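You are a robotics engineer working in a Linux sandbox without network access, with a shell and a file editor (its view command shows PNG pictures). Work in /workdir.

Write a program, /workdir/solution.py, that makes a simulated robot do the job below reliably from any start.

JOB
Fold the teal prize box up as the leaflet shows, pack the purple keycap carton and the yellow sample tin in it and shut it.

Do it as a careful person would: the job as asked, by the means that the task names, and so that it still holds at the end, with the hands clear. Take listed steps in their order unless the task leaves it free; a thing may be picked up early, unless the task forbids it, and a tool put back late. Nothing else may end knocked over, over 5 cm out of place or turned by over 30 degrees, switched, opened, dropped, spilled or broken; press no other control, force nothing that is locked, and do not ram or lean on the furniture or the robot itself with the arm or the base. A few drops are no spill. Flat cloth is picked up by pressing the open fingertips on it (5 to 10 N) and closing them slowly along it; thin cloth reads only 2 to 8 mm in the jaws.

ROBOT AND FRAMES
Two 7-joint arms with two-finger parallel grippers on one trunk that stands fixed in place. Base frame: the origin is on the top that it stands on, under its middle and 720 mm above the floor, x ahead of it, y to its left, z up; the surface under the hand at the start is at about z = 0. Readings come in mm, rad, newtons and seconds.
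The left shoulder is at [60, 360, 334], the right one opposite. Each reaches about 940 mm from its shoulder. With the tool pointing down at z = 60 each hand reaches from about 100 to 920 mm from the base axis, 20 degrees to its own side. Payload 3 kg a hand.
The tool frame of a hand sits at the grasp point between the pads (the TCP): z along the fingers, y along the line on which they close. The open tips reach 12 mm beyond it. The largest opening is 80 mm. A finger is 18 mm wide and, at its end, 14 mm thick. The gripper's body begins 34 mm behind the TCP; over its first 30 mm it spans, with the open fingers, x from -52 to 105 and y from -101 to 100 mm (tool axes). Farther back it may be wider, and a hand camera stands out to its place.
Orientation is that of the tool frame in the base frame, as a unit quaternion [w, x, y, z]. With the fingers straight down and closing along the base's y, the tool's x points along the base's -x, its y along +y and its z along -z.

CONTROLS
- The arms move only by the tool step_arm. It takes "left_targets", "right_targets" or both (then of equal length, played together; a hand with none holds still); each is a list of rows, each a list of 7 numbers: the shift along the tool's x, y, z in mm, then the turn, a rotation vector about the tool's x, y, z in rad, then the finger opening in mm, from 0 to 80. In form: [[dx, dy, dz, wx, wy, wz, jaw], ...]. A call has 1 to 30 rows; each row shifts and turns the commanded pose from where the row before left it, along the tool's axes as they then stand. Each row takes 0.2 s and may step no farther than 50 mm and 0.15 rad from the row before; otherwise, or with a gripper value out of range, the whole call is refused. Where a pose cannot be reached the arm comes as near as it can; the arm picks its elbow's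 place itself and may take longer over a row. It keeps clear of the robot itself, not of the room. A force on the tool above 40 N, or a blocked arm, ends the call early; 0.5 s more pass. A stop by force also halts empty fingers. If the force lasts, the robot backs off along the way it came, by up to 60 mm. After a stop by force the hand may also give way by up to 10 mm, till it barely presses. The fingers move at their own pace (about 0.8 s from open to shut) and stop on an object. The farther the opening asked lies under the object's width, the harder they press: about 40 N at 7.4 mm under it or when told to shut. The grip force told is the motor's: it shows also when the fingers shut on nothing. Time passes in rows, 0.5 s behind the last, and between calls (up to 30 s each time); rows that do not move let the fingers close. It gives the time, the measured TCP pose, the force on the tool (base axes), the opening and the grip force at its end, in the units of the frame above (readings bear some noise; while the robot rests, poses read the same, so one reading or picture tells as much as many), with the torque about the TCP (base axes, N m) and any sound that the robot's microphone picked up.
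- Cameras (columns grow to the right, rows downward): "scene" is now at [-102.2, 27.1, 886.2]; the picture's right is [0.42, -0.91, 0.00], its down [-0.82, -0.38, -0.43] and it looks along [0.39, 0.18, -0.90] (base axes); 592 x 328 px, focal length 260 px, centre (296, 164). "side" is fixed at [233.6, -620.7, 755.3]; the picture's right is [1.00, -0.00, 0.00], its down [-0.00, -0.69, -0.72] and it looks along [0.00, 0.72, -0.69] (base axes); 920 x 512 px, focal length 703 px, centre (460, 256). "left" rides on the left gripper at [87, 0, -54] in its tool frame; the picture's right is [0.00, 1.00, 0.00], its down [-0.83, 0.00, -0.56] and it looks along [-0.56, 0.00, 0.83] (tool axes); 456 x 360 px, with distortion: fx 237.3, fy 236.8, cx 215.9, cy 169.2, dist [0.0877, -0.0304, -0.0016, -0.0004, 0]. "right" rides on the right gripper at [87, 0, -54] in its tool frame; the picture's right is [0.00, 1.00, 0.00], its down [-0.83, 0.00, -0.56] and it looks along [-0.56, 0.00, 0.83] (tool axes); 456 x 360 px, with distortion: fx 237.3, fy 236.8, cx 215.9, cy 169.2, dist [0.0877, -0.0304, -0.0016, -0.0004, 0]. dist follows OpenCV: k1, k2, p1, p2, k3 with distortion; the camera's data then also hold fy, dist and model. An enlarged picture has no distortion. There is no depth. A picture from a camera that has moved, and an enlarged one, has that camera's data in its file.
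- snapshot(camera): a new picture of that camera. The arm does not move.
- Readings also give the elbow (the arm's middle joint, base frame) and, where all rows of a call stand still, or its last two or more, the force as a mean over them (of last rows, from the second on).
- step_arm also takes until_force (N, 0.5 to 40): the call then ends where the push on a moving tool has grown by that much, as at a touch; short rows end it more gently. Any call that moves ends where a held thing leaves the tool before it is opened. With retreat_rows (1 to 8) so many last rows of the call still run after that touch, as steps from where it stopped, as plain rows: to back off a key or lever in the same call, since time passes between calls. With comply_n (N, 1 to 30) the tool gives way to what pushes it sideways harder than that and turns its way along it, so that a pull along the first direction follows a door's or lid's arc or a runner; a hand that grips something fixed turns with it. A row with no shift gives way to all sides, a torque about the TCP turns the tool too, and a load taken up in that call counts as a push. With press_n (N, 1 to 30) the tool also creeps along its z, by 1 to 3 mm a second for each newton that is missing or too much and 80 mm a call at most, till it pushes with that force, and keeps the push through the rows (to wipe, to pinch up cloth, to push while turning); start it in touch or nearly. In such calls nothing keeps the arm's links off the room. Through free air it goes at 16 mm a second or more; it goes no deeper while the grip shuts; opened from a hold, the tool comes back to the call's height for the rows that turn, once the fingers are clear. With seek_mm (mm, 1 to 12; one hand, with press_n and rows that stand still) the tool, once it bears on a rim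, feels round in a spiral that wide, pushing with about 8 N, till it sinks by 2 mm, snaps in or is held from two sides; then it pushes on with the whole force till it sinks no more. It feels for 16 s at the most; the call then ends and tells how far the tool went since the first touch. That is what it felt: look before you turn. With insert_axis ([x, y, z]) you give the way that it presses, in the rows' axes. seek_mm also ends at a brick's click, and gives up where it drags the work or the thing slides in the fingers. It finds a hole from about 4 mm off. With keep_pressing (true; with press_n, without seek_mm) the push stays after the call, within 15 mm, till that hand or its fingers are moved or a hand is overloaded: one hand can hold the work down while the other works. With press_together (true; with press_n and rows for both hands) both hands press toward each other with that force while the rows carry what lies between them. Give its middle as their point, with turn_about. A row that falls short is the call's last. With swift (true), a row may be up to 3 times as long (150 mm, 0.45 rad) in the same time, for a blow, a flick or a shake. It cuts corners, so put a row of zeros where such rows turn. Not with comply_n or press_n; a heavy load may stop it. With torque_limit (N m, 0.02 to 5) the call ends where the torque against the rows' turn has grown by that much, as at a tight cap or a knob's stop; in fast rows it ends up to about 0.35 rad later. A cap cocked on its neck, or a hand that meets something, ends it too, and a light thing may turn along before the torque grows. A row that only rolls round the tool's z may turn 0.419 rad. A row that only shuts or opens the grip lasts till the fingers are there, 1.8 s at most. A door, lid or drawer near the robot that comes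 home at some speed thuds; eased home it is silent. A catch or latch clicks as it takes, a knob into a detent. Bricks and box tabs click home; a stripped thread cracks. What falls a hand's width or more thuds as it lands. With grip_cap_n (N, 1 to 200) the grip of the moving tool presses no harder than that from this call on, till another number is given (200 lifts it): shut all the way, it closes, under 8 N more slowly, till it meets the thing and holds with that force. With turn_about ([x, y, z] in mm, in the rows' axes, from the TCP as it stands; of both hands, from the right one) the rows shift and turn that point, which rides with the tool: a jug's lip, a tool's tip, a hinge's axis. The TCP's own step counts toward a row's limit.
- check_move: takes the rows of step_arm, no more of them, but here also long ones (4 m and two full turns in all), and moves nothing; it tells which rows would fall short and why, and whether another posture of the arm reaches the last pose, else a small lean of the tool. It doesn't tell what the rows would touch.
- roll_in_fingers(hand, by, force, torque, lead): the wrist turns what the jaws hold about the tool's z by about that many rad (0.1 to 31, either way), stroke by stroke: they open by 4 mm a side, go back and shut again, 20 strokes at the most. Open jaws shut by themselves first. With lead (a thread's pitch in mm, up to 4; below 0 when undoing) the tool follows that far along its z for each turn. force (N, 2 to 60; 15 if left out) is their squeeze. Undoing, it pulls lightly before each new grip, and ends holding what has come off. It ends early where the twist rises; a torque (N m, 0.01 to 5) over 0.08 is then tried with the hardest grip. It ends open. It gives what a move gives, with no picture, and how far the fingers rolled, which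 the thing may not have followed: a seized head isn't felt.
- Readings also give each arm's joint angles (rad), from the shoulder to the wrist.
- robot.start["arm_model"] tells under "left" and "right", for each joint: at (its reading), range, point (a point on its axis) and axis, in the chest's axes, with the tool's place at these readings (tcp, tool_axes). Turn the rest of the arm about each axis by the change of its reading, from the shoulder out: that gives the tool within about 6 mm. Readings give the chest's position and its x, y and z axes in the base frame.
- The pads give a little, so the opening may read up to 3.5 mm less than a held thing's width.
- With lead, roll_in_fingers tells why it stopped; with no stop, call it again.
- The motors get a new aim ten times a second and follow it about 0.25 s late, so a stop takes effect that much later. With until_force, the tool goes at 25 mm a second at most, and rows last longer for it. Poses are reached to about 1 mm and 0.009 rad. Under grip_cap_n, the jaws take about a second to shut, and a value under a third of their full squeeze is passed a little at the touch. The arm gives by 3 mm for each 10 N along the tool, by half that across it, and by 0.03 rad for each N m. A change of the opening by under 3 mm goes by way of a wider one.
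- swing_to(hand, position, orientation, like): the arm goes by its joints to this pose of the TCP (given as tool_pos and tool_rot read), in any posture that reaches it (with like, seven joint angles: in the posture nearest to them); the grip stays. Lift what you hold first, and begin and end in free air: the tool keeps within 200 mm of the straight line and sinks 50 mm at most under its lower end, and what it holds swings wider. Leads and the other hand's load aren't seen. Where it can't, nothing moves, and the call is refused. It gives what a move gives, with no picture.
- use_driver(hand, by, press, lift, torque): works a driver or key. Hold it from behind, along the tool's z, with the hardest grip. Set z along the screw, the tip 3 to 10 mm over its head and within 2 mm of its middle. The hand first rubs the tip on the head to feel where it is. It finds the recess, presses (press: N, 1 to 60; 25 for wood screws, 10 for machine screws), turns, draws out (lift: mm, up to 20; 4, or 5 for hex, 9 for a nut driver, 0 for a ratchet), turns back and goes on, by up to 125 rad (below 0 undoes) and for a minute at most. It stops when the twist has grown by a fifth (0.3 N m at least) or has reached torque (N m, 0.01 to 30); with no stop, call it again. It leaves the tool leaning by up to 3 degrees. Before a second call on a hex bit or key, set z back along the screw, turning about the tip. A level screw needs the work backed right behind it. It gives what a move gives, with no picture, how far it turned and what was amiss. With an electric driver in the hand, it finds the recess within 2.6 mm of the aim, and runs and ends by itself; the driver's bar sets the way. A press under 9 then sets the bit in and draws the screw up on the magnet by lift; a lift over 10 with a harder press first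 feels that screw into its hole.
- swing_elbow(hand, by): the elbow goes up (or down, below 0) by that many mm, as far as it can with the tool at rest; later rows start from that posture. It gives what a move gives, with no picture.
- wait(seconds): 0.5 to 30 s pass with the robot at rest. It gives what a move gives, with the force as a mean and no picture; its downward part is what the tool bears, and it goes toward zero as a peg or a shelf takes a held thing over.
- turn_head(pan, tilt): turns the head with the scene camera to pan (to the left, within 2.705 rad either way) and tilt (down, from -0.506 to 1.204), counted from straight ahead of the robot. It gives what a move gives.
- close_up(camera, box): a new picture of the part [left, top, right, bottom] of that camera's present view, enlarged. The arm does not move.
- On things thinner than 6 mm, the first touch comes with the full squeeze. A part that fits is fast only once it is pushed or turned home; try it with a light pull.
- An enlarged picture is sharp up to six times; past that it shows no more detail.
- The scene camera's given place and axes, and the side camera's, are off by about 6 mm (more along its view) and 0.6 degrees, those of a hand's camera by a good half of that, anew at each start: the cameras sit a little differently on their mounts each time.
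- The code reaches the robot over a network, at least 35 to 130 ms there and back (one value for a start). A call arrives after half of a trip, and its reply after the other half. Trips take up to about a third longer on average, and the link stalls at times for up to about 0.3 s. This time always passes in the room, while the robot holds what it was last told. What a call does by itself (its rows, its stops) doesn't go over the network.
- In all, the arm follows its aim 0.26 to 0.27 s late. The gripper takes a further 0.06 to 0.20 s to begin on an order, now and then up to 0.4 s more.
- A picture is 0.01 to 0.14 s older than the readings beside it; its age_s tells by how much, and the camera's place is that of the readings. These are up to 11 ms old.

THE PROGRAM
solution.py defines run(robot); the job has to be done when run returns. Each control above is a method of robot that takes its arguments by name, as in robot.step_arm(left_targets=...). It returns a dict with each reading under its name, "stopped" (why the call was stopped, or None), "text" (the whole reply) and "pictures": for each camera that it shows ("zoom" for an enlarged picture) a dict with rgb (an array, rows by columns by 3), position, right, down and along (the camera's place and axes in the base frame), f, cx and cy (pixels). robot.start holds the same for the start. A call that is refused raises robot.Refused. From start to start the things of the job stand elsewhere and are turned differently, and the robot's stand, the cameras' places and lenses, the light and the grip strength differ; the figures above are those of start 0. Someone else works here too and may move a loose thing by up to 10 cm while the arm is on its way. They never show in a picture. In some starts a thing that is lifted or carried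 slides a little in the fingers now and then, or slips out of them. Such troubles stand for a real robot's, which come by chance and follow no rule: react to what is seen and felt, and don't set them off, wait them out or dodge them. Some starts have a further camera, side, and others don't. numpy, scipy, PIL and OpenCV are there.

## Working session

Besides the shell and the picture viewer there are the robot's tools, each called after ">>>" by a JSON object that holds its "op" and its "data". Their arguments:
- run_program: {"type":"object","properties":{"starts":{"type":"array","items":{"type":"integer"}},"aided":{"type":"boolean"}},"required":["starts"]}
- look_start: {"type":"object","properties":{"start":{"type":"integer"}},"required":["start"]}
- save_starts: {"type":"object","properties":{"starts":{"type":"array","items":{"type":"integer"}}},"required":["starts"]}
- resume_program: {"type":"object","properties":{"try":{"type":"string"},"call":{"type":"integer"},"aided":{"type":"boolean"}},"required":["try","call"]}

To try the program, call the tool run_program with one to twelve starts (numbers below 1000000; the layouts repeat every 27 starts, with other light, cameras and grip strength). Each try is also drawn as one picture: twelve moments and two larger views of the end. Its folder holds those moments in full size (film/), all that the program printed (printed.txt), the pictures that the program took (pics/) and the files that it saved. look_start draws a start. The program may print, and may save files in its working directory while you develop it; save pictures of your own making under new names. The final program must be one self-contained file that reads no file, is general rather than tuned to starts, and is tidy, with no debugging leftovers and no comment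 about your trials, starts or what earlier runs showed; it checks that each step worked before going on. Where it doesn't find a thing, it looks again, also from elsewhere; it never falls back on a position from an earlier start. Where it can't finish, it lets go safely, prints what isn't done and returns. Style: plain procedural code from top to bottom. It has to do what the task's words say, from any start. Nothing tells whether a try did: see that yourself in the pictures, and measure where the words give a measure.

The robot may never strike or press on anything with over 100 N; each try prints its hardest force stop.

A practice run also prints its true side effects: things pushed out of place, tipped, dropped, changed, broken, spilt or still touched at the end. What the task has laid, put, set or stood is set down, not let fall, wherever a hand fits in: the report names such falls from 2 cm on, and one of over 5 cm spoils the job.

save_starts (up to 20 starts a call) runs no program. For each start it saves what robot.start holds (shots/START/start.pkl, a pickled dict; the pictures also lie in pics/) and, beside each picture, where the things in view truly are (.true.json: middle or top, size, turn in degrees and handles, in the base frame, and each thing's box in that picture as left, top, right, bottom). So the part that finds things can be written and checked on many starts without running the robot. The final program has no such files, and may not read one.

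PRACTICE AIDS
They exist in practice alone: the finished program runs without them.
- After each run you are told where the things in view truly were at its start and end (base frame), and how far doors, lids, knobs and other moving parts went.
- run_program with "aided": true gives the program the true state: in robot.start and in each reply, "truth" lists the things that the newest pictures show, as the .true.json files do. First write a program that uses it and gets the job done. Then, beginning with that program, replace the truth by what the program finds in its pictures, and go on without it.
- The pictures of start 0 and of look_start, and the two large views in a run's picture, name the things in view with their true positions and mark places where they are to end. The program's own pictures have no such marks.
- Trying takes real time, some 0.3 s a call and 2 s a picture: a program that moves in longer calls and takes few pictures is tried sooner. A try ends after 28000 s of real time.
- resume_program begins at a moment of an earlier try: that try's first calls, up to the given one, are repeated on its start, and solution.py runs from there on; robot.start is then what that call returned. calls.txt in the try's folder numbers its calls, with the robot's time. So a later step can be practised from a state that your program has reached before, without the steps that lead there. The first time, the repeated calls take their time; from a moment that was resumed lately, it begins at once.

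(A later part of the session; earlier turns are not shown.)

```bash
cd /workdir; cat src/e_steps.py
```

```text
# ---------------------------------------------------------------- what each step asks of the two hands

U, V = np.eye(3)[:2]
HOLD_JAW = 76.
LEAN = 20.
LID_JAW = 56.
ROLL_JAW = 58.
SLIP = 4.
GRIP_HEIGHT = 6.
SPRUNG_LID = {'back wall': 42., 'lid': 40.}
HOLDS = [(lean, shift, skew) for lean in (0, 10, -10, 20, -20, 30, -30, -38, -45) for shift in (0, 14, -14, 26, -26)
         for skew in (0, 13, -13, 26, -26)]
SLANTS = [turned(UP, facing) @ tool(U, lean * U) @ turned(U, roll)
          for facing in range(0, 360, 45) for lean in range(-45, 46, 15) for roll in (0, 18, -18)]


def hovering(p, R, height=None):
    return np.append(p[:2], max(height or HOVER, p[2] + 45)), R


def about(name, point, angle):
    """A point turned about a wall's crease, the way that the wall folds."""
    part = PANELS[name]
    return part['hinge'] + turned(part['axis'], angle) @ (point - part['hinge'])


def leaning_to(away, leans):
    return [tool(sign * away, away * lean) for sign in (1, -1) for lean in leans]


def holder_options(spots, axes, bends, jaw=HOLD_JAW, cost=0.):
    """Ways to press the card onto the table with the fingertips, at these spots and with these tool axes.

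    Once the back wall is creased, the lid stands in the air: the fingers rock it down, and the tray rises meanwhile.
    """
    options, height = [], hover_over(bends)
    for spot in spots:
        raised = bends.get('back wall', 0.) * (spot[1] > 77)
        F, t = panel_frames(bends)['lid' if raised else 'floor']
        walls, spot = (rim_points(bends) - t) @ F, spot + 3 * UP
        for R in axes:
            p = tip_at(spot, R, jaw)
            if body_gap(p, R, walls, jaw) > 2 and body_gap(tip_at(spot, F.T @ R, jaw), F.T @ R, walls) > -8:
                contact = spot + (p - tip_at(spot, R, jaw, V)) * V
                arc = [p + about('back wall', contact, angle) - contact for angle in np.arange(raised + 10, 5, -5)] if raised else []
                options.append({'keys': [hovering((arc + [p])[0], R, height), (p, R)], 'spot': spot, 'arc': arc, 'jaw': jaw,
                                'cost': cost + np.degrees(np.arccos(-R[2, 2] * 0.9999)) / 6})
    return options


def hover_over(bends):
    return max(HOVER, rim_points(bends)[:, 2].max() + 35)


def against(part, angle, R, lap):
    """Tool position that puts the closed fingertips behind a panel that stands at this angle, lap below its edge."""
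    out = part['out']
    lean = np.degrees(np.arcsin(-R[:, 2] @ out))
    ray, back = (turned(part['axis'], angle) @ d for d in (out, -UP))
    edge = part['hinge'] + part['reach'] * ray + 1.5 * back
    corner = edge + lap * (R[:, 2] if angle < 90 - lean else -ray)
    half = PAD[::-1] @ np.abs(part['axis'] @ R[:, :2])
    corner = corner + back * max(0, 2 * half * np.sin(np.radians(angle + lean - 180)))
    return corner - TIP * R[:, 2] + half * np.cross(part['axis'], R[:, 2])


def flat_step(name, peak, bends):
    """Lift a flat panel by its edge and push it over. Its neighbour is held down well inside its far edge, or it would tip."""
    part = PANELS[name]
    out, side = part['out'], part['axis']
    middle = part['hinge'] * [1, 1, 0] + (16 * V if 'wing' in name else 0)
    part = dict(part, hinge=middle + 1.5 * UP)
    far = middle + out * ((PANELS[part['parent']]['outline'] - middle) @ out).min()

    def steady(options):
        corners = [option['keys'][1][0] + tip_corners(option['keys'][1][1], option['jaw']) for option in options]
        levers = [((each[each[:, 2] < 4] - far) @ out).max() for each in corners]
        return [dict(option, cost=option['cost'] + max(36 - lever, 0) / 3) for option, lever in zip(options, levers) if lever > 21]

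    usual = holder_options([far + out * d for d in (14, 30, 44, 62)], leaning_to(-out, (0, 15, 28, 42)), bends)
    spare = holder_options([far + out * d + shift * side for d in (22, 40) for shift in (0, 30, -30)], SLANTS, bends, 0., 6.)
    workers = []
    for facing in (out, -out):
        upright, leaning = tool(facing), tool(facing, out * LEAN)
        p = tip_at(middle + out * (part['reach'] + 6), upright, toward=-out)
        keys = [hovering(p, upright, hover_over(bends)), (p, upright), (against(part, 50, upright, 0) - 5 * out, upright), (against(part, 25, leaning, 10), leaning),
                (against(part, peak, leaning, 15), leaning)]
        workers.append({'keys': keys, 'spot': middle - 70 * out, 'name': name, 'out': out, 'part': part, 'peak': peak})
    return {'holder': steady(usual), 'spare holder': steady(spare), 'worker': workers}


def far_holders(bends, toward):
    """Ways to hold the sheet by its lid end (toward 1) or its front end (toward -1)."""
    options = []
    for v in ((150, 200, 250) if toward > 0 else (-150, -172)):
        options += holder_options([v * V], leaning_to(toward * V, (0, 15, 30)), bends)
        for sign in (1, -1):
            for u in (0, 55) if toward > 0 else ():
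                options += holder_options([max(v, 185) * V + sign * u * U], leaning_to(sign * U, (0, 25)), bends)
    return options


def on_ear(name, angle, facing, side=83.):
    """Tool pose that has an ear between the fingers when it stands at this angle."""
    ear = PANELS[name]
    wall = PANELS[ear['parent']]
    F, t = panel_frames({ear['parent']: side, name: angle})[name]
    x, z = facing * ear['out'], -wall['out']
    return F @ (131 * wall['out'] + 114 * ear['out'] + 1.5 * UP) + t, F @ np.column_stack([x, np.cross(z, x), z])


def ear_step(name, bends):
    workers = []
    for facing in (1, -1):
        keys = [on_ear(name, angle, facing) for angle in (*np.linspace(bends.get(name, 0.), 148, 4), 90)]
        workers.append({'keys': [hovering(*keys[0]), *keys, hovering(*keys[-1])], 'spot': np.zeros(3), 'name': name,
                        'facing': facing, 'jaw': 44})
    return {'holder': far_holders(bends, -PANELS[name]['out'][1]), 'worker': workers}


def tipped(name, p, R, angle):
    """A tool pose that rides with the tray as it tips onto a wall."""
    return about(name, p, -angle), turned(PANELS[name]['axis'], -angle) @ R


def tip_step(name, peak, grips, bends):
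    """One hand holds the tray by a side and tips it over the crease of its front or back wall, which the table then bends.

    The front wall is too short for that, so the other hand holds it down.
    """
    out, walls = PANELS[name]['out'], rim_points(bends)
    swept = np.array([about(name, point, -angle) for point in walls for angle in (5, peak / 2, peak)])
    step = {'worker': [], 'raised': np.vstack([swept[::4], rim_points({name: 15})])}
    for cost, (v, lean) in enumerate(grips):
        for sign in (1, -1):
            for facing in (V, -V):
                p, R = np.array([sign * 89.5, v, 47.]), tool(facing, -lean * out)
                keys = [tipped(name, p, R, angle) for angle in np.linspace(0, peak, 4)]
                if body_gap(p, R, walls) > 2 and body_gap(*keys[-1], PANELS[name]['rim']) > 12:
                    step['worker'].append({'keys': [hovering(p, R), *keys], 'spot': 130 * out, 'jaw': 44, 'name': name, 'peak': peak, 'cost': cost})
    if name == 'front wall':
        step['holder'] = [option for option in holder_options([-118 * V], leaning_to(-V, (18, 24, 32, 42)), bends, 10.)
                          if body_gap(*option['keys'][1], swept) > 0]
    return step


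def behind_inner_wall(front, inner):
    """Where a fingertip's corner pushes on the inner wall when the front wall and the inner wall stand at these angles to the table."""
    F, t = panel_frames({'front wall': front, 'wall top': 0.7 * (inner - front), 'inner wall': 0.3 * (inner - front)})['inner wall']
    along = np.interp(inner, [80, 100, 120, 165], [48.7, 33.7, 33.7, 52])
    return F @ [0, -136.3 - along, 0] + t - np.interp(inner, [80, 100], [15, 0]) * UP


def pusher(corner):
    """Tool position that puts the outer corner of the open hand's leading finger at a point."""
    return corner + TIP * UP - (PAD[1] + ROLL_JAW / 2) * V


def roll_step(bends):
    """One hand holds a side upright by pinching it, while the other rolls the front wall up and the inner wall over the ears.

    That hand first pushes the other side upright, since the ear of a leaning side stands high and catches in the creases.
    """
    front, bend = bends['front wall'] - 6, bends.get('wall top', 0) + bends.get('inner wall', 0)
    way = [(angle, angle + bend + min(angle - front, 28) / 2) for angle in np.arange(front, 90, 3.5)]
    way += [(90, inner) for inner in np.arange(way[-1][1] + 3, 183, 3)]
    way = [pusher(behind_inner_wall(front, min(inner, 180))) for front, inner in way]
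    way = [way[0] - 12 * V + 8 * UP * (front + bend > 120), *way]
    workers, holders = [], []
    for facing in (1, -1):
        for sign in (1, -1):
            R = tool(facing * U)
            keys = [(p + sign * 60 * U, R) for p in (way[0], way[len(way) // 2], way[-1], np.array([0, -73, 22]))]
            nudge = [np.array([sign * u, -73., z]) for u, z in ((122, HOVER), (122, 52), (100.5, 52))]
            start = hovering(*keys[0], max(hover_over(bends) - 20, HOVER))
            workers.append({'keys': [start, *[(p, R) for p in nudge], start, *keys, hovering(*keys[-1])], 'nudge': nudge,
                            'spot': sign * 45 * U - 55 * V, 'jaw': ROLL_JAW, 'shift': sign * 60 * U, 'way': way})
            for lean in (0, 15, 30):
                p, R = np.array([sign * 89.5, 54, 45.]), tool(facing * V, lean * V)
                holders.append({'keys': [hovering(p, R), (p, R)], 'spot': np.zeros(3), 'pinch': True, 'jaw': 44, 'press': 20, 'cost': lean / 6})
    return {'holder': holders, 'worker': workers}


def on_prize(bottom, facing, lean, shift, skew):
    """Tool pose on a prize whose length lies along v, gripped this far from its middle toward the camera."""
    R = turned(UP, skew) @ tool(facing * V, facing * lean * V)
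    return tip_at(bottom + facing * shift * V + GRIP_HEIGHT * UP, R), R


def best_pick(name, holds, least):
    """The best way for a hand to take a prize with one of these holds, if it scores enough."""
    pose = state['prizes'][name]
    tops = np.vstack([CELLS[cells_within(other, PRIZES[each]['size'])] + 24 * UP for each, other in state['prizes'].items()])
    options = []
    for lean, shift, skew in holds:
        for facing in (1, -1):
            p, R = on_prize(7 * UP, facing, lean, shift, skew)
            if body_gap(placed(pose, p), pose_axes(pose) @ R, tops) > 8:
                options.append({'keys': [(p + 62 * UP, R), (p, R)], 'spot': np.zeros(3), 'hold': (lean, shift, skew),
                                'jaw': 80 if skew else 70, 'cost': abs(lean) / 2.5 + abs(shift) / 6 + abs(skew) / 2})
    update_map(with_prizes=False)
    score, plan = assignments({'worker': options}, pose[None])[0]
    update_map()
    return plan['worker'] if score > least else None


def box_places(name, hold):
    walls = rim_points(state['bends'])
    poses = [on_prize(np.array([PRIZES[name]['across'], 0, 3.]), facing, *hold) for facing in (1, -1)]
    return [{'keys': [(p + 105 * UP, R), (p, R)], 'spot': np.zeros(3)} for p, R in poses
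            if not hold[2] and min(body_gap(p + lift * UP, R, walls) for lift in (10, 25, 40)) > 0]


def table_places(name, hold):
    spots = POSES[::2, ::2, ::4].reshape(-1, 3) - state['pose'] * UP
    flat = spots * [1, 1, 0]
    room = np.min([lookup(state['ground'], flat), lookup(state['table'], flat), lookup(state['space'], flat + 150 * UP) - 90,
                   lookup(signed_distance(cells_under_box()), flat) - 15], 0)
    spots[:, :2] = ((flat - state['pose'] * [1, 1, 0]) @ pose_axes(state['pose']))[:, :2]
    cost = np.linalg.norm((flat - state['prizes'][name])[:, :2], axis=1) / 60 + np.clip(90 - room, 0, None)
    p, R = on_prize(np.zeros(3), 1, *hold)
    return [{'keys': [(placed(spots[i], p + 105 * UP), pose_axes(spots[i]) @ R), (placed(spots[i], p), pose_axes(spots[i]) @ R)],
             'spot': np.zeros(3), 'cost': cost[i] - cost.min()} for i in np.argsort(cost)[:150]]


def put_step(name):
    """Putting a prize into the box. If no grip that suits the box gets at it, it is first put on a free spot of the table."""
    pick = state['held'] or best_pick(name, [hold for hold in HOLDS if box_places(name, hold)], 5) or best_pick(name, HOLDS, -50)
    if not pick:
        raise Trouble('no hand can get at the %s' % name)
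    return {'worker': box_places(name, pick['hold']) or table_places(name, pick['hold']), 'hands': (pick['hand'],), 'pick': pick}


def on_lid(back, lid, R, lap):
    """Tool position that puts the closed fingertips behind the lid, lap from its front edge, at these folding angles."""
    part = PANELS['lid']
    return against(dict(part, hinge=about('back wall', part['hinge'], back)), back + lid, R, lap)


def astride_lid(lid, R, jaw=LID_JAW):
    """Tool position with one open finger on the lid, which stands at this angle, and the other behind the back wall.

    With a wider jaw, the latter stands off the wall.
    """
    across = np.cross(R[:, 2], U) * np.sign(np.cross(R[:, 2], U)[2])
    middle = (78 + SLIP) * V + LID_JAW / 2 * across * V
    edges = middle + np.outer([LID_JAW / 2, LID_JAW / 2 + PAD[1]], across)
    heights = 54.6 + (76.5 - edges[:, 1]) / np.tan(np.radians(lid)) + 1.5 / np.sin(np.radians(lid))
    return middle + UP * (heights - edges[:, 2]).max() - TIP * R[:, 2] - (jaw - LID_JAW) / 2 * across


def on_flap(lid, flap, R, down):
    """Tool position that puts the fingertips' upper edge on the outside of the flap, this far down from its crease."""
    F, t = panel_frames({'back wall': 90, 'lid': lid, 'lid flap': flap})['lid flap']
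    return F @ [0, 272.7 + down, 0] + t - TIP * R[:, 2] + PAD[0] * R[:, 0] + SLIP * V


def lid_step(bends):
    """One hand holds the front wall down and then steers the flap, while the other pushes the lid over.

    A lid whose own crease is still flat is raised by its edge. One that has been bent before stands up, and is met from behind.
    """
    workers, holders, raised, fresh = [], [], bends.get('back wall', 0.), bends.get('lid', 0) < 15
    for facing in (U, -U):
        R = tool(facing, 36 * V)

        def behind(total):
            back = np.interp(total, [raised, max(raised + 1, 85), 115], [raised, max(raised, 77), 89])
            return np.maximum(on_lid(back, total - back, R, np.interp(total, [60, 100], [10, 30])), [-np.inf, -np.inf, 40])

        if fresh:
            approach = [behind(raised) + 25 * V + 30 * UP, behind(raised) + 14 * V, behind(raised) + 6 * V]
            way = [behind(total) for total in np.linspace(raised, 120, 25)]
        else:
            approach = [astride_lid(44, R, 80) + (175 if raised + bends['lid'] < 155 else 15) * V]
            way = list(np.linspace(approach[0], astride_lid(44, R, 80), 25))
        keys = [(p, R) for p in (approach[0], way[0], way[-2], astride_lid(92, R))]
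        workers.append({'keys': [hovering(approach[0], R, hover_over(bends)), *keys], 'spot': np.zeros(3),
                        'jaw': 0 if fresh else 80, 'approach': approach, 'way': way, 'fresh': fresh})
    R = tool(-V, -36 * V)
    for u in (0, 22, -22):
        p = tip_at(np.array([u, -66, 55.]), R, 56, V)
        keys = [(point, R) for point in (p, p + [0, -55, 12], p + [0, -55, 65], on_flap(60, 55, R, 28) + u * U)]
        holders.append({'keys': [hovering(p, R), *keys], 'spot': np.zeros(3), 'arc': [], 'jaw': 56, 'press': 14, 'cost': abs(u) / 10})
    return {'holder': holders, 'worker': workers}


# ---------------------------------------------------------------- where the box can go

def pose_distance(a, b):
    return np.sqrt(((a - b)[..., :2] ** 2).sum(-1) + (200 * wrapped((a - b)[..., 2])) ** 2)


def box_room(least, bends):
    """Gap between the box and the things around, the robot's stand and the table's edge."""
    rim = rim_points(bends)
    return np.min([least(state['ground'], rim), least(state['table'], PANELS['floor']['outline'] * 0.6 + 25 * V),
                   least(state['stand'], np.vstack([rim[rim[:, 2] > 4][::2], np.zeros(3)]))], 0)


def room_at(poses, bends):
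    return box_room(lambda field, points: lookup(field, placed(poses, points)).min(-1), bends)


def grips(bends, tilts=(0, 24, -24)):
    """Ways to pinch a wall that stands up and is not under the lid, as a handle to slide the box by."""
    walls, lid = rim_points(bends), rim_points(bends, [name for name in PANELS if 'lid' not in name])
    options = []
    for name, far in (('left side', 40), ('right side', 40), ('front wall', 50)):
        if not 70 <= bends.get(name, 0) < 125 or name == 'front wall' and not is_done('inner wall'):
            continue
        part, (F, t) = PANELS[name], panel_frames({name: max(bends[name], 90)})[name]
        lean = -part['out'] * max(bends[name] - 90, 0)
        for shift in (0, far, -far):
            point = part['hinge'] + part['out'] * (part['reach'] - 9) + shift * np.abs(part['axis'])
            p = F @ point + t + (3.4 * V if name == 'front wall' else 0)
            for facing, tilt in [(sign * part['axis'], tilt) for sign in (1, -1) for tilt in tilts]:
                R = tool(facing, lean) @ turned(V, tilt)
                if min(body_gap(p, R, walls), *[body_gap(p + lift * UP, R, lid, 40) for lift in (0, 40)]) > 2:
                    options.append({'keys': [hovering(p, R), (p, R)], 'spot': np.zeros(3), 'name': name,
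                                    'cost': abs(shift) / 20 + abs(tilt) / 4})
    return options or pressing_grips(bends)


def is_flat():
    return any('name' not in option for option in grips(state['bends']))


def pressing_grips(bends):
    """Ways to drag the flat sheet by pressing on one of its small panels, which turn best under the fingers."""
    options = []
    for u, v, jaw, cost in ((99, 203, 76, 0), (116, 102, 26, 8), (116, -102, 26, 8), (116, 0, 76, 20)):
        for spot in [np.array([sign * u, v, 3.]) for sign, word in ((1, 'right'), (-1, 'left')) if bends.get(word + ' side', 0) < 10]:
            for facing, lean in ((U, 0), (-U, 0), (U, 20), (-U, 20), (U, -25), (-U, -25)):
                R = tool(facing, facing * lean)
                p = tip_at(spot, R, jaw)
                options.append({'keys': [hovering(p, R), (p, R)], 'spot': spot, 'jaw': jaw, 'cost': cost + abs(lean) / 8})
    return options


def pose_graph(bends):
    """Effort of sliding the box from its pose to each pose of the grid, the way back from each, and the room there."""
    if not grips(bends, (0,)):
        raise Trouble('the box has no wall free to be slid by')
    room = box_room(least_over_grid, bends)
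    reach = (np.hypot(CELLS[..., 0] - SHOULDER[0], np.abs(CELLS[..., 1]) + SHOULDER[1]) - 200) / 5
    handles = [np.minimum(least_over_grid(state['space'][..., 9] - 36, p + BALLS[6][2:9, :3] * [1, 1, 0] @ R.T),
                          least_over_grid(reach, p[None])) for p, R in (option['keys'][1] for option in grips(bends, (0,)))]
    price = 1 + np.clip(20 - room, 0, None) ** 2 / 40 + 3 * np.clip(4 - room, 0, None) + np.clip(12 - np.max(handles, 0), 0, None)
    index = np.arange(room.size).reshape(room.shape)
    least = min(room_at(state['pose'], bends), 0) - 15
    links = []
    for shift in np.argwhere(np.ones((3, 3, 3)))[14:] - 1:
        target = np.roll(index, -shift, (0, 1, 2))
        inside = (np.abs(POSES.reshape(-1, 3)[target] - POSES)[..., :2].max(-1) < 30) & (np.minimum(room, room.flat[target]) > least)
        length = np.linalg.norm(shift * [20, 20, 35])
        links.append((length * (price + price.flat[target])[inside] / 2, index[inside], target[inside]))
    apart = pose_distance(POSES, state['pose'])
    near = apart < 42
    links.append((apart[near] * price[near] + 1e-3, np.full(near.sum(), room.size), index[near]))
    weight, a, b = map(np.concatenate, zip(*links))
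    graph = sparse.csr_matrix((weight, (a, b)), shape=(room.size + 1,) * 2)
    effort, before = csgraph.dijkstra(graph, directed=False, indices=room.size, return_predecessors=True)
    return effort[:-1], before[:-1], room.ravel()


def way_to(goal, before):
    """A smoothed row of poses from the box's pose to a pose of the grid."""
    way = []
    while goal < len(before):
        way.insert(0, POSES.reshape(-1, 3)[goal])
        goal = before[goal]
    way = np.array([state['pose'], *way])
    way[:, 2] = np.unwrap(way[:, 2])
    way[1:-1] = (way[:-2] + 2 * way[1:-1] + way[2:]) / 4
    return way
```

```bash
cd /workdir; cat src/f_do.py
```

```text
# ---------------------------------------------------------------- working on the box

def at(point):
    return placed(state['pose'], point)


def toward(direction):
    return pose_axes(state['pose']) @ direction


def touch(hand, shift, force=2.):
    """Move slowly until something is felt; returns where the tool then is."""
    if not move(hand, [aim(hand)[0] + shift], step=0.8, until_force=force):
        raise Trouble('the %s hand felt nothing where it should have' % hand)
    return tool_pose(hand)[0]


def take_places(plan):
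    """Bring the hands over their work, and hold the card down with the holding one."""
    goals = {role['hand']: role['q'][0] for role in sorted(plan.values(), key=lambda role: -np.abs(role['q'][0] - HOME)[:2].sum())}
    travel({hand: HOME for hand in HANDS if hand not in goals} | goals)
    for role in plan.values():
        move(role['hand'], [on_box(*role['keys'][0])], role.get('jaw', 0))
    check_box(goals)
    if 'holder' not in plan:
        return
    holder = plan['holder']
    hand, (p, R) = holder['hand'], on_box(*holder['keys'][1])
    if holder.get('pinch'):
        pinch(hand, p, R)
    else:
        if holder['arc']:
            move(hand, list(at(np.array(holder['arc']))) + [p + 8 * UP] * 2 + [p + 4 * UP])
            ang('rocked')  #D
        else:
            lower(hand, p + 4 * UP, R)
        touch(hand, -11 * UP, 4)
    keep_pressing(hand, holder.get('press', 26))


def pinch(hand, p, R):
    """Take a standing panel firmly between the fingers."""
    move(hand, [(p - depth * R[:, 2], R) for depth in (36, 24)])
    settle(hand)
    move(hand, [p - depth * R[:, 2] for depth in (10, 3, 0, 0)])
    move(hand, [p] * 5, 0)
    ang('pinched')  #D
    if not 1.2 < reading(hand, 'opening') < 13:
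        raise Trouble('the %s hand did not get hold of the card' % hand)


def leave_places(plan):
    for name in ('worker', 'holder')[:len(plan)]:
        role = plan[name]
        hand = role['hand']
        if role.get('pinch'):
            move(hand, [aim(hand)[0]] * 2, 30)
        if role.get('arc'):
            move(hand, list(at(np.array(role['arc'][::-1]))))
        rise(hand, role['keys'][0][0][2])
        move(hand, [on_box(*role['keys'][0])])


def back_off(first=None):
    """After a mishap, let go of the card and lift the hands clear, beginning with the one named."""
    state['aim'], state['pressing'] = {hand: tool_pose(hand) for hand in HANDS}, {}
    height = hover_over(state['bends'])
    for hand in sorted(HANDS, key=lambda hand: hand != first):
        with suppress(Trouble):
            if hand in free_hands() and 1 < reading(hand, 'opening') < 40:
                stay(hand, 2, jaw=44)
        try:
            if aim(hand)[0][2] < height - 10:
                rise(hand, height)
        except Trouble:
            with suppress(Trouble):
                move(hand, [aim(hand)[0] - 30 * aim(hand)[1][:, 2]])


def feel_edge(hand, p, R, out):
    """From p beside the card, feel for its edge just over the table. Returns the tool's place there."""
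    lower(hand, p + 3 * UP, R)
    p = p + 1.2 * UP
    move(hand, [p + UP, p, p - out])
    felt = touch(hand, -16 * out + UP * np.clip(p[2] - tool_pose(hand)[0][2], -0.5, 1))
    return aim(hand)[0] + UP * np.clip(TIP + 0.9 - felt[2], -1, 0.5)


def lever_up(role, rest):
    """Squeeze a panel by its edge, lead that up and let it spring back. Returns by how much the edge was felt off its place."""
    hand, part, out = role['hand'], role['part'], toward(role['out'])
    p, R = on_box(*role['keys'][1])

    def edge_at(angle, squeeze):
        return toward(turned(part['axis'], angle) @ ((part['reach'] - squeeze) * part['out'] - 1.5 * UP))

    for attempt in range(3):
        start = feel_edge(hand, p + 2 * attempt * out, R, out) - edge_at(rest, 0)
        error = out * ((start + edge_at(0, 0) - p) @ out + 6)
        log('    edge error', error @ out)  #D
        move(hand, [start + edge_at(rest, squeeze) for squeeze in (2, 4.5, 6.5, 6.5)])
        move(hand, [start + edge_at(angle, np.interp(angle, [0, 20, 50], [6.5, 8.5, 6.5]))
                    for angle in rest + (50 - rest) * np.linspace(0.1, 1, 11) ** 1.4])
        ang('lifted')  #D
        if reading(hand, 'contact_force') @ out > 2.5:
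            move(hand, [start + edge_at(angle, (angle - 50) / 4.7) for angle in np.linspace(50, 22, 6)] + [start + edge_at(22, -9)])
            ang('rest')  #D
            return error
        rest = max(rest, 4)
    raise Trouble('the fingers slip off the edge')


def fold_flat(plan):
    """Raise a flat panel, get the fingers behind it, and push it over far enough for it to stay up."""
    role = plan['worker']
    hand, part, peak, leaning = role['hand'], role['part'], role['peak'], role['keys'][3][1]
    rest, error = state['bends'].get(role['name'], 0.), 0.

    def behind(angle, gap=0.):
        lap = np.interp(angle, [22, 60, 125, 170], [8, 15, 15, 6])
        p, R = on_box(against(part, angle, leaning, lap) + gap * part['out'], leaning)
        return p + error, R

    if rest < 25:
        rest, error = 22., lever_up(role, max(rest - 4, 0))
    else:
        lower(hand, *behind(rest, 16))
    move(hand, [behind(rest, 7), behind(rest, 2)], step=8)
    move(hand, [behind(angle, -1) for angle in np.arange(rest, 70, 4)] + [
        behind(angle) for angle in (*np.arange(max(rest, 74), peak - 18, 6), *np.linspace(peak - 15, peak, 6))])
    ang('peak')  #D
    pause(7)
    rest = 0.65 * (peak - 16) - 12
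    move(hand, [behind(angle) for angle in np.linspace(peak, rest, 7)] + [behind(rest, 8)])
    move(hand, [(aim(hand)[0] + 40 * UP, on_box(*role['keys'][1])[1])])
    ang('done')  #D


def best_grip(way):
    """The hand, grip and posture that take the box farthest along a row of poses."""
    options = grips(state['bends'])
    best = (-99., None)
    for hand in free_hands():
        found = ways(hand, options, way[:1], 80).get(0)
        if found is None:
            continue
        other = chain(OTHER[hand], HOME)[2]
        p, R = (np.array([options[i]['keys'][1][k] for i in found['choice']]) for k in (0, 1))
        spots = np.array([options[i]['spot'] for i in found['choice']])
        above = np.array([options[i]['keys'][0][0] for i in found['choice']])
        q, room = found['q'][:, 1], np.minimum(found['room'], ball_gap(found['balls'], other).min(-1) - 4).clip(None, ROOMY)
        for count, pose in enumerate(way[1:], 2):
            q = follow(hand, q, placed(pose, p), pose_axes(pose) @ R)
            free, balls = freedom(hand, q)
            room = np.min([room, free, ball_gap(balls, other) - 4, lookup(state['table'], placed(pose, spots)) - 20], 0)
            free, balls = freedom(hand, follow(hand, q, placed(pose, above), pose_axes(pose) @ R))
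            lifted = np.minimum(free, ball_gap(balls, other) - 4)
            score = 40 * count / len(way) + 10 * (count == len(way)) + np.minimum(room, lifted) - found['cost'] / 2
            score[np.minimum(room, lifted) < 3] = -99
            i = score.argmax()
            if score[i] > best[0]:
                best = score[i], dict(options[found['choice'][i]], hand=hand, q=found['q'][i], way=way[:count])
    if best[1] is None:
        raise Trouble('no hand can take hold of the box to slide it')
    return best[1]


def slide(way):
    """Slide the box some way along a row of poses, by a standing panel or, while it is flat, by pressing on it."""
    flat = is_flat()
    role = best_grip(way[:6] if flat else way)
    hand, way, (p, R) = role['hand'], role['way'], role['keys'][1]
    log('SLIDE', hand, role.get('name', role['spot']), len(way), way[-1] * [1, 1, 57.3])  #D
    travel({OTHER[hand]: HOME, hand: role['q'][0]})
    move(hand, [on_box(*role['keys'][0])], role.get('jaw', 40))
    check_box([hand])
    if flat:
        lower(hand, *on_box(p + 4 * UP, R))
        touch(hand, -11 * UP)
        press = {'press_n': 15, 'insert_axis': (-R[2]).tolist()}
        stay(hand, 3, **press)
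        for pose in way[1:]:
            move(hand, [(np.append(placed(pose, p)[:2], aim(hand)[0][2]), pose_axes(pose) @ R)], step=4, turn=0.03, **press)
            state['pose'] = pose
        lag = np.clip(np.degrees(way[-1, 2] - way[0, 2]), -5, 5)
        move(hand, [(aim(hand)[0], turned(UP, lag) @ aim(hand)[1])], turn=0.03, **press)
    else:
        pinch(hand, *on_box(p, R))
        poses = [(placed(pose, p + 2 * UP), pose_axes(pose) @ R) for pose in (state['pose'], *way[1:])]
        try:
            move(hand, poses + [poses[-1][0] - 2 * UP] * 2, step=25, turn=0.1)
        finally:
            axes = aim(hand)[1] @ R.T
            state['pose'] = np.append((aim(hand)[0] - axes @ p)[:2], np.arctan2(axes[1, 0], axes[0, 0]))
        move(hand, [aim(hand)[0]] * 3, 30)
    rise(hand)
    ang('let go')  #D


def fold_ear(plan):
    """Take an ear loosely between the fingers and swing it round its crease, far enough for it to stay."""
    role = plan['worker']
    hand, rest = role['hand'], state['bends'].get(role['name'], 0.)

    def arc(start, end):
        return [on_box(*on_ear(role['name'], angle, role['facing'])) for angle in np.linspace(start, end, int(abs(end - start) / 7) + 2)]

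    p, R = arc(rest, rest)[0]
    lower(hand, p, R)
    stay(hand, 3)
    move(hand, [p] * 4, 5.5)
    ang('forked')  #D
    move(hand, arc(rest, 148))
    pause(5)
    ang('peak')  #D
    move(hand, arc(148, 86))
    move(hand, [aim(hand)[0]] * 2, 22)
    ang('done')  #D


def tip_tray(plan):
    """Tip the tray onto a wall and set it down again, which leaves that wall raised."""
    role = plan['worker']
    hand, (p, R) = role['hand'], role['keys'][1]
    pinch(hand, *on_box(p, R))
    way = [on_box(*tipped(role['name'], p, R, angle)) for angle in np.linspace(0, role['peak'], 20)]
    try:
        move(hand, way)
        ang('tipped')  #D
    finally:
        reached = np.argmin([np.linalg.norm(spot - aim(hand)[0]) for spot, axes in way])
        if reading(hand, 'opening') > 1.2:
            move(hand, way[reached:8:-1])
            if 'holder' in plan:
                rise(plan['holder']['hand'])
            move(hand, way[min(reached, 8)::-1])
    ang('back')  #D
    stay(hand, 2, jaw=30)
    ang('done')  #D


def roll_front(plan):
    """Roll the front wall, its top and the inner wall over the ears, then pinch, press and smooth them till the tabs click."""
    role = plan['worker']
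    hand, R, clicks = role['hand'], on_box(*role['keys'][1])[1], state['clicks']
    arc = [pusher(np.array([0, -55 + 37 * np.cos(a), 57 - 37 * np.sin(a)])) for a in np.radians(np.arange(0, 53, 4))]
    way = list(at(np.array([*role['way'], *arc, *np.linspace(arc[-1], pusher(np.array([0, -35., 12])), 6)]) + role['shift']))
    above, beside, against_side = at(np.array(role['nudge']))
    move(hand, [above])
    lower(hand, beside, R)
    move(hand, [against_side] * 3, step=4)
    ang('nudged')  #D
    move(hand, [beside], step=6)
    move(hand, [above, on_box(*role['keys'][0])])
    ang('nudge off')  #D
    lower(hand, way[0], R)
    move(hand, [way[0] + k * (way[1] - way[0]) for k in (0.3, 0.6)])
    move(hand, way[1:])
    ang('rolled')  #D

    def astride(jaw):
        return at(np.array([0, -77.5 + jaw / 2, 12 + TIP]) + role['shift'])

    for jaw in (44, 26):
        move(hand, [astride(jaw)] * 3, jaw)
    for attempt in range(4):
        move(hand, [astride(14)] * 6, 0)
        ang('pinched')  #D
        move(hand, [astride(10)] * 5, 8)
        ang('light')  #D
        stay(hand, 12, press_n=28)
        ang('pressed')  #D
        stay(hand, 3, jaw=26)
        move(hand, [np.append(astride(jaw)[:2], aim(hand)[0][2]) for jaw in np.repeat([10, 17, 23, 27], 4)], press_n=26)
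        ang('smoothed')  #D
        move(hand, [aim(hand)[0] + 14 * UP] * 3)
        settle(hand)
        ang('done')  #D
        if state['clicks'] > clicks:
            return
        move(hand, [astride(26)] * 2, step=4)
    raise Trouble('the tabs do not click')


def make_room(hand, name, pose, R, views):
    """Drag a prize a little way by its top, to where the fingers have most room beside it."""
    taken = (state['heights'] > 0) | cells_under_box() | ~state['table top']
    for other in state['prizes'].keys() - {name}:
        seen = find_prize(views, other, cells_within(pose, (260, 260)))
        taken |= cells_within(state['prizes'][other] if seen is None else seen, PRIZES[other]['size'])
    shifts = np.array([turned(UP, angle) @ (26 * U) for angle in range(0, 360, 30)])
    around = placed(pose, np.array([(u, v, 0.) for u in (-32, 32) for v in (-45, -15, 15, 45)]))
    room = lookup(np.minimum(signed_distance(taken), state['stand']), around + shifts[:, None])
    top = tip_at(pose * [1, 1, 0] + 32 * UP, R)
    free = freedom(hand, follow(hand, np.tile(joints(hand), (len(shifts), 1)), top + shifts, R))[0]
    shift = shifts[np.argmax(np.minimum(room, 20).sum(1) + 8 * np.minimum(free, 0))]
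    move(hand, [top + 20 * UP] * 5, 0)
    move(hand, [top], step=10)
    touch(hand, -22 * UP, 3)
    press = {'press_n': 8, 'insert_axis': (-R[2]).tolist()}
    stay(hand, 3, **press)
    move(hand, [aim(hand)[0] + shift] * 3, step=3, **press)
    ang('dragged')  #D


def pick_up(name, role):
    """Look at a prize from above, feel for what it lies on, and lift it."""
    hand, pose = role['hand'], state['prizes'][name]
    travel({OTHER[hand]: HOME, hand: role['q'][0]})
    (above, R), (p, _) = role['keys']
    views = []
    for higher in (0, 50):
        move(hand, [(placed(pose, above + higher * UP), pose_axes(pose) @ R)], role['jaw'])
        views.append(picture(hand))
        seen = find_prize(views, name, cells_within(pose, (90, 90)))
        trace_prize(name, seen, views)  #D
        if seen is not None:
            break
    else:
        raise Trouble('the %s is not where it was' % name)
    seen[2] = pose[2] + wrapped(2 * (seen[2] - pose[2])) / 2
    if pose_distance(seen * [1, 1, 0.4], pose * [1, 1, 0.4]) > 30:
        raise Trouble('the %s has been moved' % name)
    p, R = placed(seen, p), pose_axes(seen) @ R
    lower(hand, p + 15 * UP, R)
    if touch(hand, -33 * UP, 3)[2] > p[2] - 1.5:
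        move(hand, [p + 40 * UP])
        make_room(hand, name, seen, R, views)
        raise Trouble('the fingers are not beside the %s' % name)
    move(hand, [aim(hand)[0] + GRIP_HEIGHT * UP])
    stay(hand, 1, jaw=0)
    ang('gripped')  #D
    if not holds_prize(hand):
        stay(hand, 1, jaw=role['jaw'])
        raise Trouble('the %s hand did not get hold of the %s' % (hand, name))
    width, length = PRIZES[name]['size']
    corners = np.array([(u * width, v * length, 15.) for u in (-0.4, 0.4) for v in (-0.5, 0, 0.5)])
    state['held'] = dict(role, name=name, origin=(p, R), corners=(placed(seen, corners) - p) @ R)
    move(hand, [aim(hand)[0] + 8 * UP, np.append(p[:2], above[2])], step=15)
    if not holds_prize(hand):
        raise Trouble('the %s slipped out of the fingers' % name)


def set_down(hand, p, R):
    """Lower the held prize till it rests on something near this pose, and let go."""
    if not holds_prize(hand):
        raise Trouble('the prize slipped out of the fingers')
    move(hand, [(p + 70 * UP, R)])
    move(hand, [p + 26 * UP], step=10)
    touch(hand, -36 * UP, 4)
    ang('set down %.1f' % (aim(hand)[0][2] - p[2]))  #D
    state['held'] = None
    stay(hand, 2, jaw=reading(hand, 'opening') + 8)


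def put_in(plan):
    set_down(plan['worker']['hand'], *on_box(*plan['worker']['keys'][1]))


def shut_lid(plan):
    """Push the lid over from behind, back the box up, steer the flap in from the front, and press the lid home."""
    role, rear, front = plan['worker'], plan['worker']['hand'], plan['holder']['hand']
    R, (holding, S) = role['keys'][-1][1], plan['holder']['keys'][1]
    across = holding[0] * U

    def thumb(lid, flap, down):
        return at(on_flap(lid, flap, S, down) + across)

    def lid_to(angle, jaw=LID_JAW):
        move(rear, [at(astride_lid(angle, R, jaw))], jaw, step=2.5)
        ang('lid %d' % angle)  #D

    move(rear, list(at(np.array(role['approach']))), step=20)
    move(rear, list(at(np.array(role['way']))))
    ang(120)  #D
    state['bends'] = state['bends'] | SPRUNG_LID
    if role['fresh']:
        move(rear, [at(astride_lid(36, R))], LID_JAW, step=8)
    lid_to(46, state['jaw'][rear])
    move(front, list(at(holding + np.array([[0, -14, 9], [0, -55, 12], [0, -55, 65]]))))
    settle(front)
    ang('off')  #D
    lid_to(63, state['jaw'][rear])
    lid_to(63)
    flap = min(state['bends']['lid flap'], 65)
    if SABOTAGE == 1 and role['fresh']:  #D
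        lid_to(75), lid_to(88), lid_to(60)  #D
        raise Trouble('sabotage')  #D
    move(front, [thumb(63, flap - 4, 26) - depth * toward(S[:, 2]) for depth in (22, 12, 6, 0)])
    move(front, [thumb(63, angle, 26) for angle in np.linspace(flap, 104, 15)])
    ang('bent')  #D
    for lid, angle, down in ((63, 109, 32), (67, 112, 28)):
        angle -= 20 * (SABOTAGE == 0.5 and role['fresh'])  #D
        move(front, [thumb(lid, angle, down)], step=3)
        lid_to(lid + 4)
    for angle in (114, 121, 128):
        angle -= 20 * (SABOTAGE == 0.5 and role['fresh'] and angle == 114)  #D
        move(front, [thumb(72, angle, 26)], step=3)
        lid_to(80)
        move(front, [thumb(76, 100, 17)], step=3)
        lid_to(83)
        if reading(rear, 'contact_force')[2] < 12:
            break
        lid_to(71)
    else:
        raise Trouble('the flap does not go in')
    move(front, list(aim(front)[0] + np.array([[0, -4, 0], [0, -9, 1], [0, -25, 5], [0, -25, 45]]) @ pose_axes(state['pose']).T))
    ang('let go')  #D
    lid_to(87)
    lid_to(92)
    top = at(tip_at(across + [0, -42, 57], S))
    move(front, [top + 40 * UP, top + 32 * UP])
    move(front, [top + 12 * UP], step=3)
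    ang('half')  #D
    move(front, [top - 14 * UP], step=1.5, until_force=14)
    pause(6)
    ang('pressed %.1f' % (aim(front)[0] - top)[2])  #D
    move(front, [aim(front)[0] + 15 * UP, aim(front)[0] + 50 * UP])
    move(rear, [aim(rear)[0] + 5 * UP] * 4)
    move(rear, [aim(rear)[0] + (toward(V) + UP) * shift for shift in (3, 8, 25)])
    ang('clear')  #D
```

```bash
cd /workdir; cat src/g_run.py
```

```text
# ---------------------------------------------------------------- the job

SIDES = ['left side', 'right side']
EARS = ['left front ear', 'right front ear', 'left back ear', 'right back ear']
WINGS = ['left lid wing', 'right lid wing']
STAGES = [SIDES, EARS, ['front wall'], ['inner wall'], ['back wall'], WINGS + ['lid flap'], *[[name] for name in PRIZES], ['lid']]
ENOUGH = {**dict.fromkeys(SIDES, 70), **dict.fromkeys(EARS, 62), **dict.fromkeys(WINGS, 82),
          'front wall': 14, 'inner wall': 88, 'back wall': 10, 'lid flap': 42, 'lid': 86}


def is_done(name):
    """Whether a step is done. The back wall only needs its crease for now, as it is raised for good with the lid."""
    if name in PRIZES:
        return name not in state['prizes']
    if name == 'back wall' and (state['tries'][name] > 3 or any(map(is_done, WINGS + ['lid flap']))):
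        return True
    return state['bends'].get(name, 0) >= ENOUGH[name] or any(is_done(ear) for ear in EARS if PANELS[ear]['parent'] == name)


def step_for(name):
    """What a step asks of the hands, the function that does it, and the folding angles that it may end at, the expected first."""
    bends = state['bends']

    def angles(expected):
        return [{name: angle} for angle in (expected, *np.arange(-48. if name in EARS else 0., expected + 5, 4))]

    if name in PRIZES:
        return dict(put_step(name), act=put_in, outcomes=[{}])
    if name in EARS:
        return dict(ear_step(name, bends), act=fold_ear, outcomes=angles(85))
    if name == 'front wall':
        return dict(tip_step(name, 52, [(48, 25), (48, 12), (48, 38), (20, 25), (20, 12)], bends), act=tip_tray, outcomes=angles(23))
    if name == 'back wall':
        return dict(tip_step(name, 79, [(-42, 25), (-42, 40), (-10, 28), (-42, 10), (-10, 12), (25, 28), (25, 12)], bends),
                    act=tip_tray, outcomes=angles(20))
    if name == 'inner wall':
        shut = dict.fromkeys(LOCKED, 90.)
        sprung = [{**shut, **bends, 'front wall': front, 'wall top': 0.55 * bend, name: 0.45 * bend}
                  for front in np.arange(10., 90, 8) for bend in np.arange(0., 151, 15)]
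        return dict(roll_step(bends), act=roll_front, outcomes=[shut | {name: 80.}, *sprung], latched=[shut])
    if name == 'lid':
        ajar = [{'back wall': 89., name: lid, 'lid flap': 85.} for lid in (93., 84., 76.)]
        ajar += [{'back wall': back, name: lid, 'lid flap': 56.} for back in np.arange(26., 91, 8) for lid in np.arange(0., 81, 10)
                 if back < 52 and lid < 55 or lid > 35]
        return dict(lid_step(bends), act=shut_lid, outcomes=[*ajar, {}])
    peak, rest = (147, 83) if name in SIDES else (168, 94) if name in WINGS else (108, 57)
    return dict(flat_step(name, peak, bends), act=fold_flat, outcomes=angles(rest))


def rate(name, step, poses):
    """Scores and plans for a step at these poses of the box; no panel that it raises may lie under the robot's stand."""
    rim = step.get('raised', rim_points({**state['bends'], name: state['bends'].get(name, 0) + 15}))
    rim = placed(poses, rim[rim[:, 2] > 4])
    free = np.nonzero(np.where(rim[..., 2] > 240, lookup(state['space'], rim) - 35, lookup(state['stand'], rim)).min(-1) > -4)[0]
    found = dict(zip(free, assignments(step, poses[free]))) if len(free) else {}
    return [found.get(i, (-99., None)) for i in range(len(poses))]


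def choose_place(steps, shunned):
    """A pose of the grid that is easy to get to and serves these steps well, and the best of their scores there.

    If a quick search finds none that is good, the likeliest poses are gone through one by one.
    """
    effort, before, room = pose_graph(state['bends'])
    poses = POSES.reshape(-1, 3)
    price = effort / (50 if is_flat() else 150) + np.clip(20 - room, 0, None) / 3
    for pose in shunned:
        price[pose_distance(poses, pose) < 45] += 8
    free = np.nonzero((room > 3) & np.isfinite(effort))[0]
    free = free[np.argsort(price[free] / 2 - state['random'].gumbel(size=len(free)))]
    scores = np.full((len(steps), len(poses)), -99.)

    def values():
        return scores.max(0) + 4 * (scores > 12).sum(0) - price

    def good_enough():
        return scores[:, values().argmax()].max() > 14

    for batch in np.split(free, [400, 1000, 2000, 3500, 5000])[:-1]:
        if len(batch) and not good_enough():
            scores[:, batch] = [[score for score, plan in rate(name, step, poses[batch])] for name, step in steps.items()]
    likely = np.minimum(scores, HALF_WAY + 2) - price / 2 + state['random'].gumbel(0, 1.5, scores.shape)
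    for k, i in zip(*np.unravel_index(np.argsort(-likely.ravel())[:90], scores.shape)):
        if scores[k, i] > -99 and not good_enough():
            scores[k, i] = rate(*list(steps.items())[k], poses[[i]])[0][0]
    best = np.where(scores.max(0) > -10, values(), -np.inf).argmax()
    if scores[:, best].max() <= -10:
        raise Trouble('there is no place where the arms could work on the box')
    log('PLACE', poses[best] * [1, 1, 57.3], 'score %.0f effort %.0f room %.0f free %d good %d' % (scores[:, best].max(), effort[best], room[best], len(free), (scores > 0).sum()))  #D
    return best, scores[:, best].max()


def place_prize(name, views):
    """Note where a prize now is, or strike it off if it lies in the box."""
    state['prizes'][name] = pose = see_prize(name, views)
    if (np.abs((pose - state['pose']) * [1, 1, 0] @ pose_axes(state['pose']))[:2] < [75, 60]).all():
        del state['prizes'][name]
    update_map()


def carry_out(name, step, plan):
    """Try a step once, then look at what came of it."""
    clicks, outcomes, in_doubt = state['clicks'], [{}], False
    try:
        if name in PRIZES and not state['held']:
            pick_up(name, step['pick'])
        take_places(plan)
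        outcomes = step['outcomes']
        step['act'](plan)
        leave_places(plan)
    except Trouble as why:
        print('%s: %s' % (name, why))
        back_off(plan['worker']['hand'])
        in_doubt = len(outcomes) > 1
    views = [picture(role['hand']) for role in plan.values()]
    views = see_box(state['clicks'] > clicks and step.get('latched') or outcomes, views, in_doubt)
    if name in PRIZES and not state['held']:
        place_prize(name, views)


def undone():
    """The steps that are still to do, stage by stage."""
    stages = [[name for name in names if not is_done(name)] for names in STAGES]
    return [names for names in stages if names]


def work_through():
    """Do the steps of a stage in whichever order suits. Where the arms cannot get at any of them, slide the box first."""
    tries, goal, wanted, failed, shunned = state['tries'], None, 10., [], []
    for turn in range(100):
        if not undone():
            return
        steps = {name: step_for(name) for name in undone()[0] if tries[name] < 7}
        if not steps:
            break
        for name, step in steps.items():
            for option in step['worker'] + step.get('holder', []):
                option['cost'] = option.get('cost', 0) + state['random'].normal(0, 3 * min(tries[name], 2))
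        rated = {name: rate(name, step, state['pose'][None])[0] for name, step in steps.items()}
        name = max(rated, key=lambda name: rated[name][0])
        score, plan = rated[name]
        score -= 8 * sum(pose_distance(pose, state['pose']) < 45 for pose in failed[1:])
        if goal is not None and pose_distance(POSES.reshape(-1, 3)[goal], state['pose']) < 15:
            goal, wanted, shunned = None, wanted - 6, shunned + [state['pose']]
        if not grips(state['bends'], (0,)):
            wanted = score
        if (not plan or score < wanted) and goal is None:
            goal, best = choose_place(steps, failed[1:] + shunned[1:])
            wanted = min(best - 3, (4 if is_flat() else 12) - 3 * len(shunned))
        if plan and score >= wanted:
            trace_plan(name, score, plan)  #D
            tries[name] += 1
            carry_out(name, steps[name], plan)
            goal, wanted, failed, shunned = None, 10., [] if is_done(name) else failed + [state['pose']], []
            continue
        start = state['pose']
        try:
            slide(way_to(goal, pose_graph(state['bends'])[1]))
        except Trouble as why:
            print('sliding the box: %s' % why)
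            back_off()
            start = None
        see_box()
        if start is None or pose_distance(start, state['pose']) < 10:
            goal, wanted, shunned = None, wanted - 6, shunned + 2 * [POSES.reshape(-1, 3)[goal]]
    raise Trouble('a step would not work')


def do_job():
    """Work through the steps. Where that comes to a halt, look at everything anew and go on, twice at the most."""
    for attempt in range(2):
        try:
            return work_through()
        except Trouble as why:
            print('Looking again, since %s.' % why)
            back_off()
            views = see_box(in_doubt=True)
            for name in [] if state['held'] else list(state['prizes']):
                place_prize(name, views)
    work_through()


def give_up():
    """Put back a prize that is still in the hand, and get the arms out of the way."""
    back_off()
    held = state['held']
    if held:
        travel({OTHER[held['hand']]: HOME, held['hand']: held['q'][0]})
        set_down(held['hand'], *held['origin'])
        rise(held['hand'])
    park()


def run(robot):
    state.update(robot=robot, random=np.random.default_rng(0), tries=Counter(), clicks=0, held=None, pressing={},
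                 pose=np.zeros(3), bends={}, prizes=dict.fromkeys(PRIZES), heights=np.zeros(SHAPE[:2]),
                 mounts=np.zeros((3, 6)), whites=np.ones((3, 3), 'f4'))
    note(robot.start)
    state['aim'] = {hand: tool_pose(hand) for hand in HANDS}
    state['jaw'] = dict.fromkeys(HANDS, 80.)
    state['passed'], state['refused'] = ({hand: [] for hand in HANDS} for _ in range(2))
    try:
        survey()
        do_job()
        print('The box is folded, packed and shut.')
    except (Trouble, robot.Refused) as why:
        print('Not finished, since %s. Not done: %s.' % (why, ', '.join(sum(undone(), []))))
        try:
            give_up()
        except (Trouble, robot.Refused) as why:
            print('The arms could not be put away, since %s.' % why)
```

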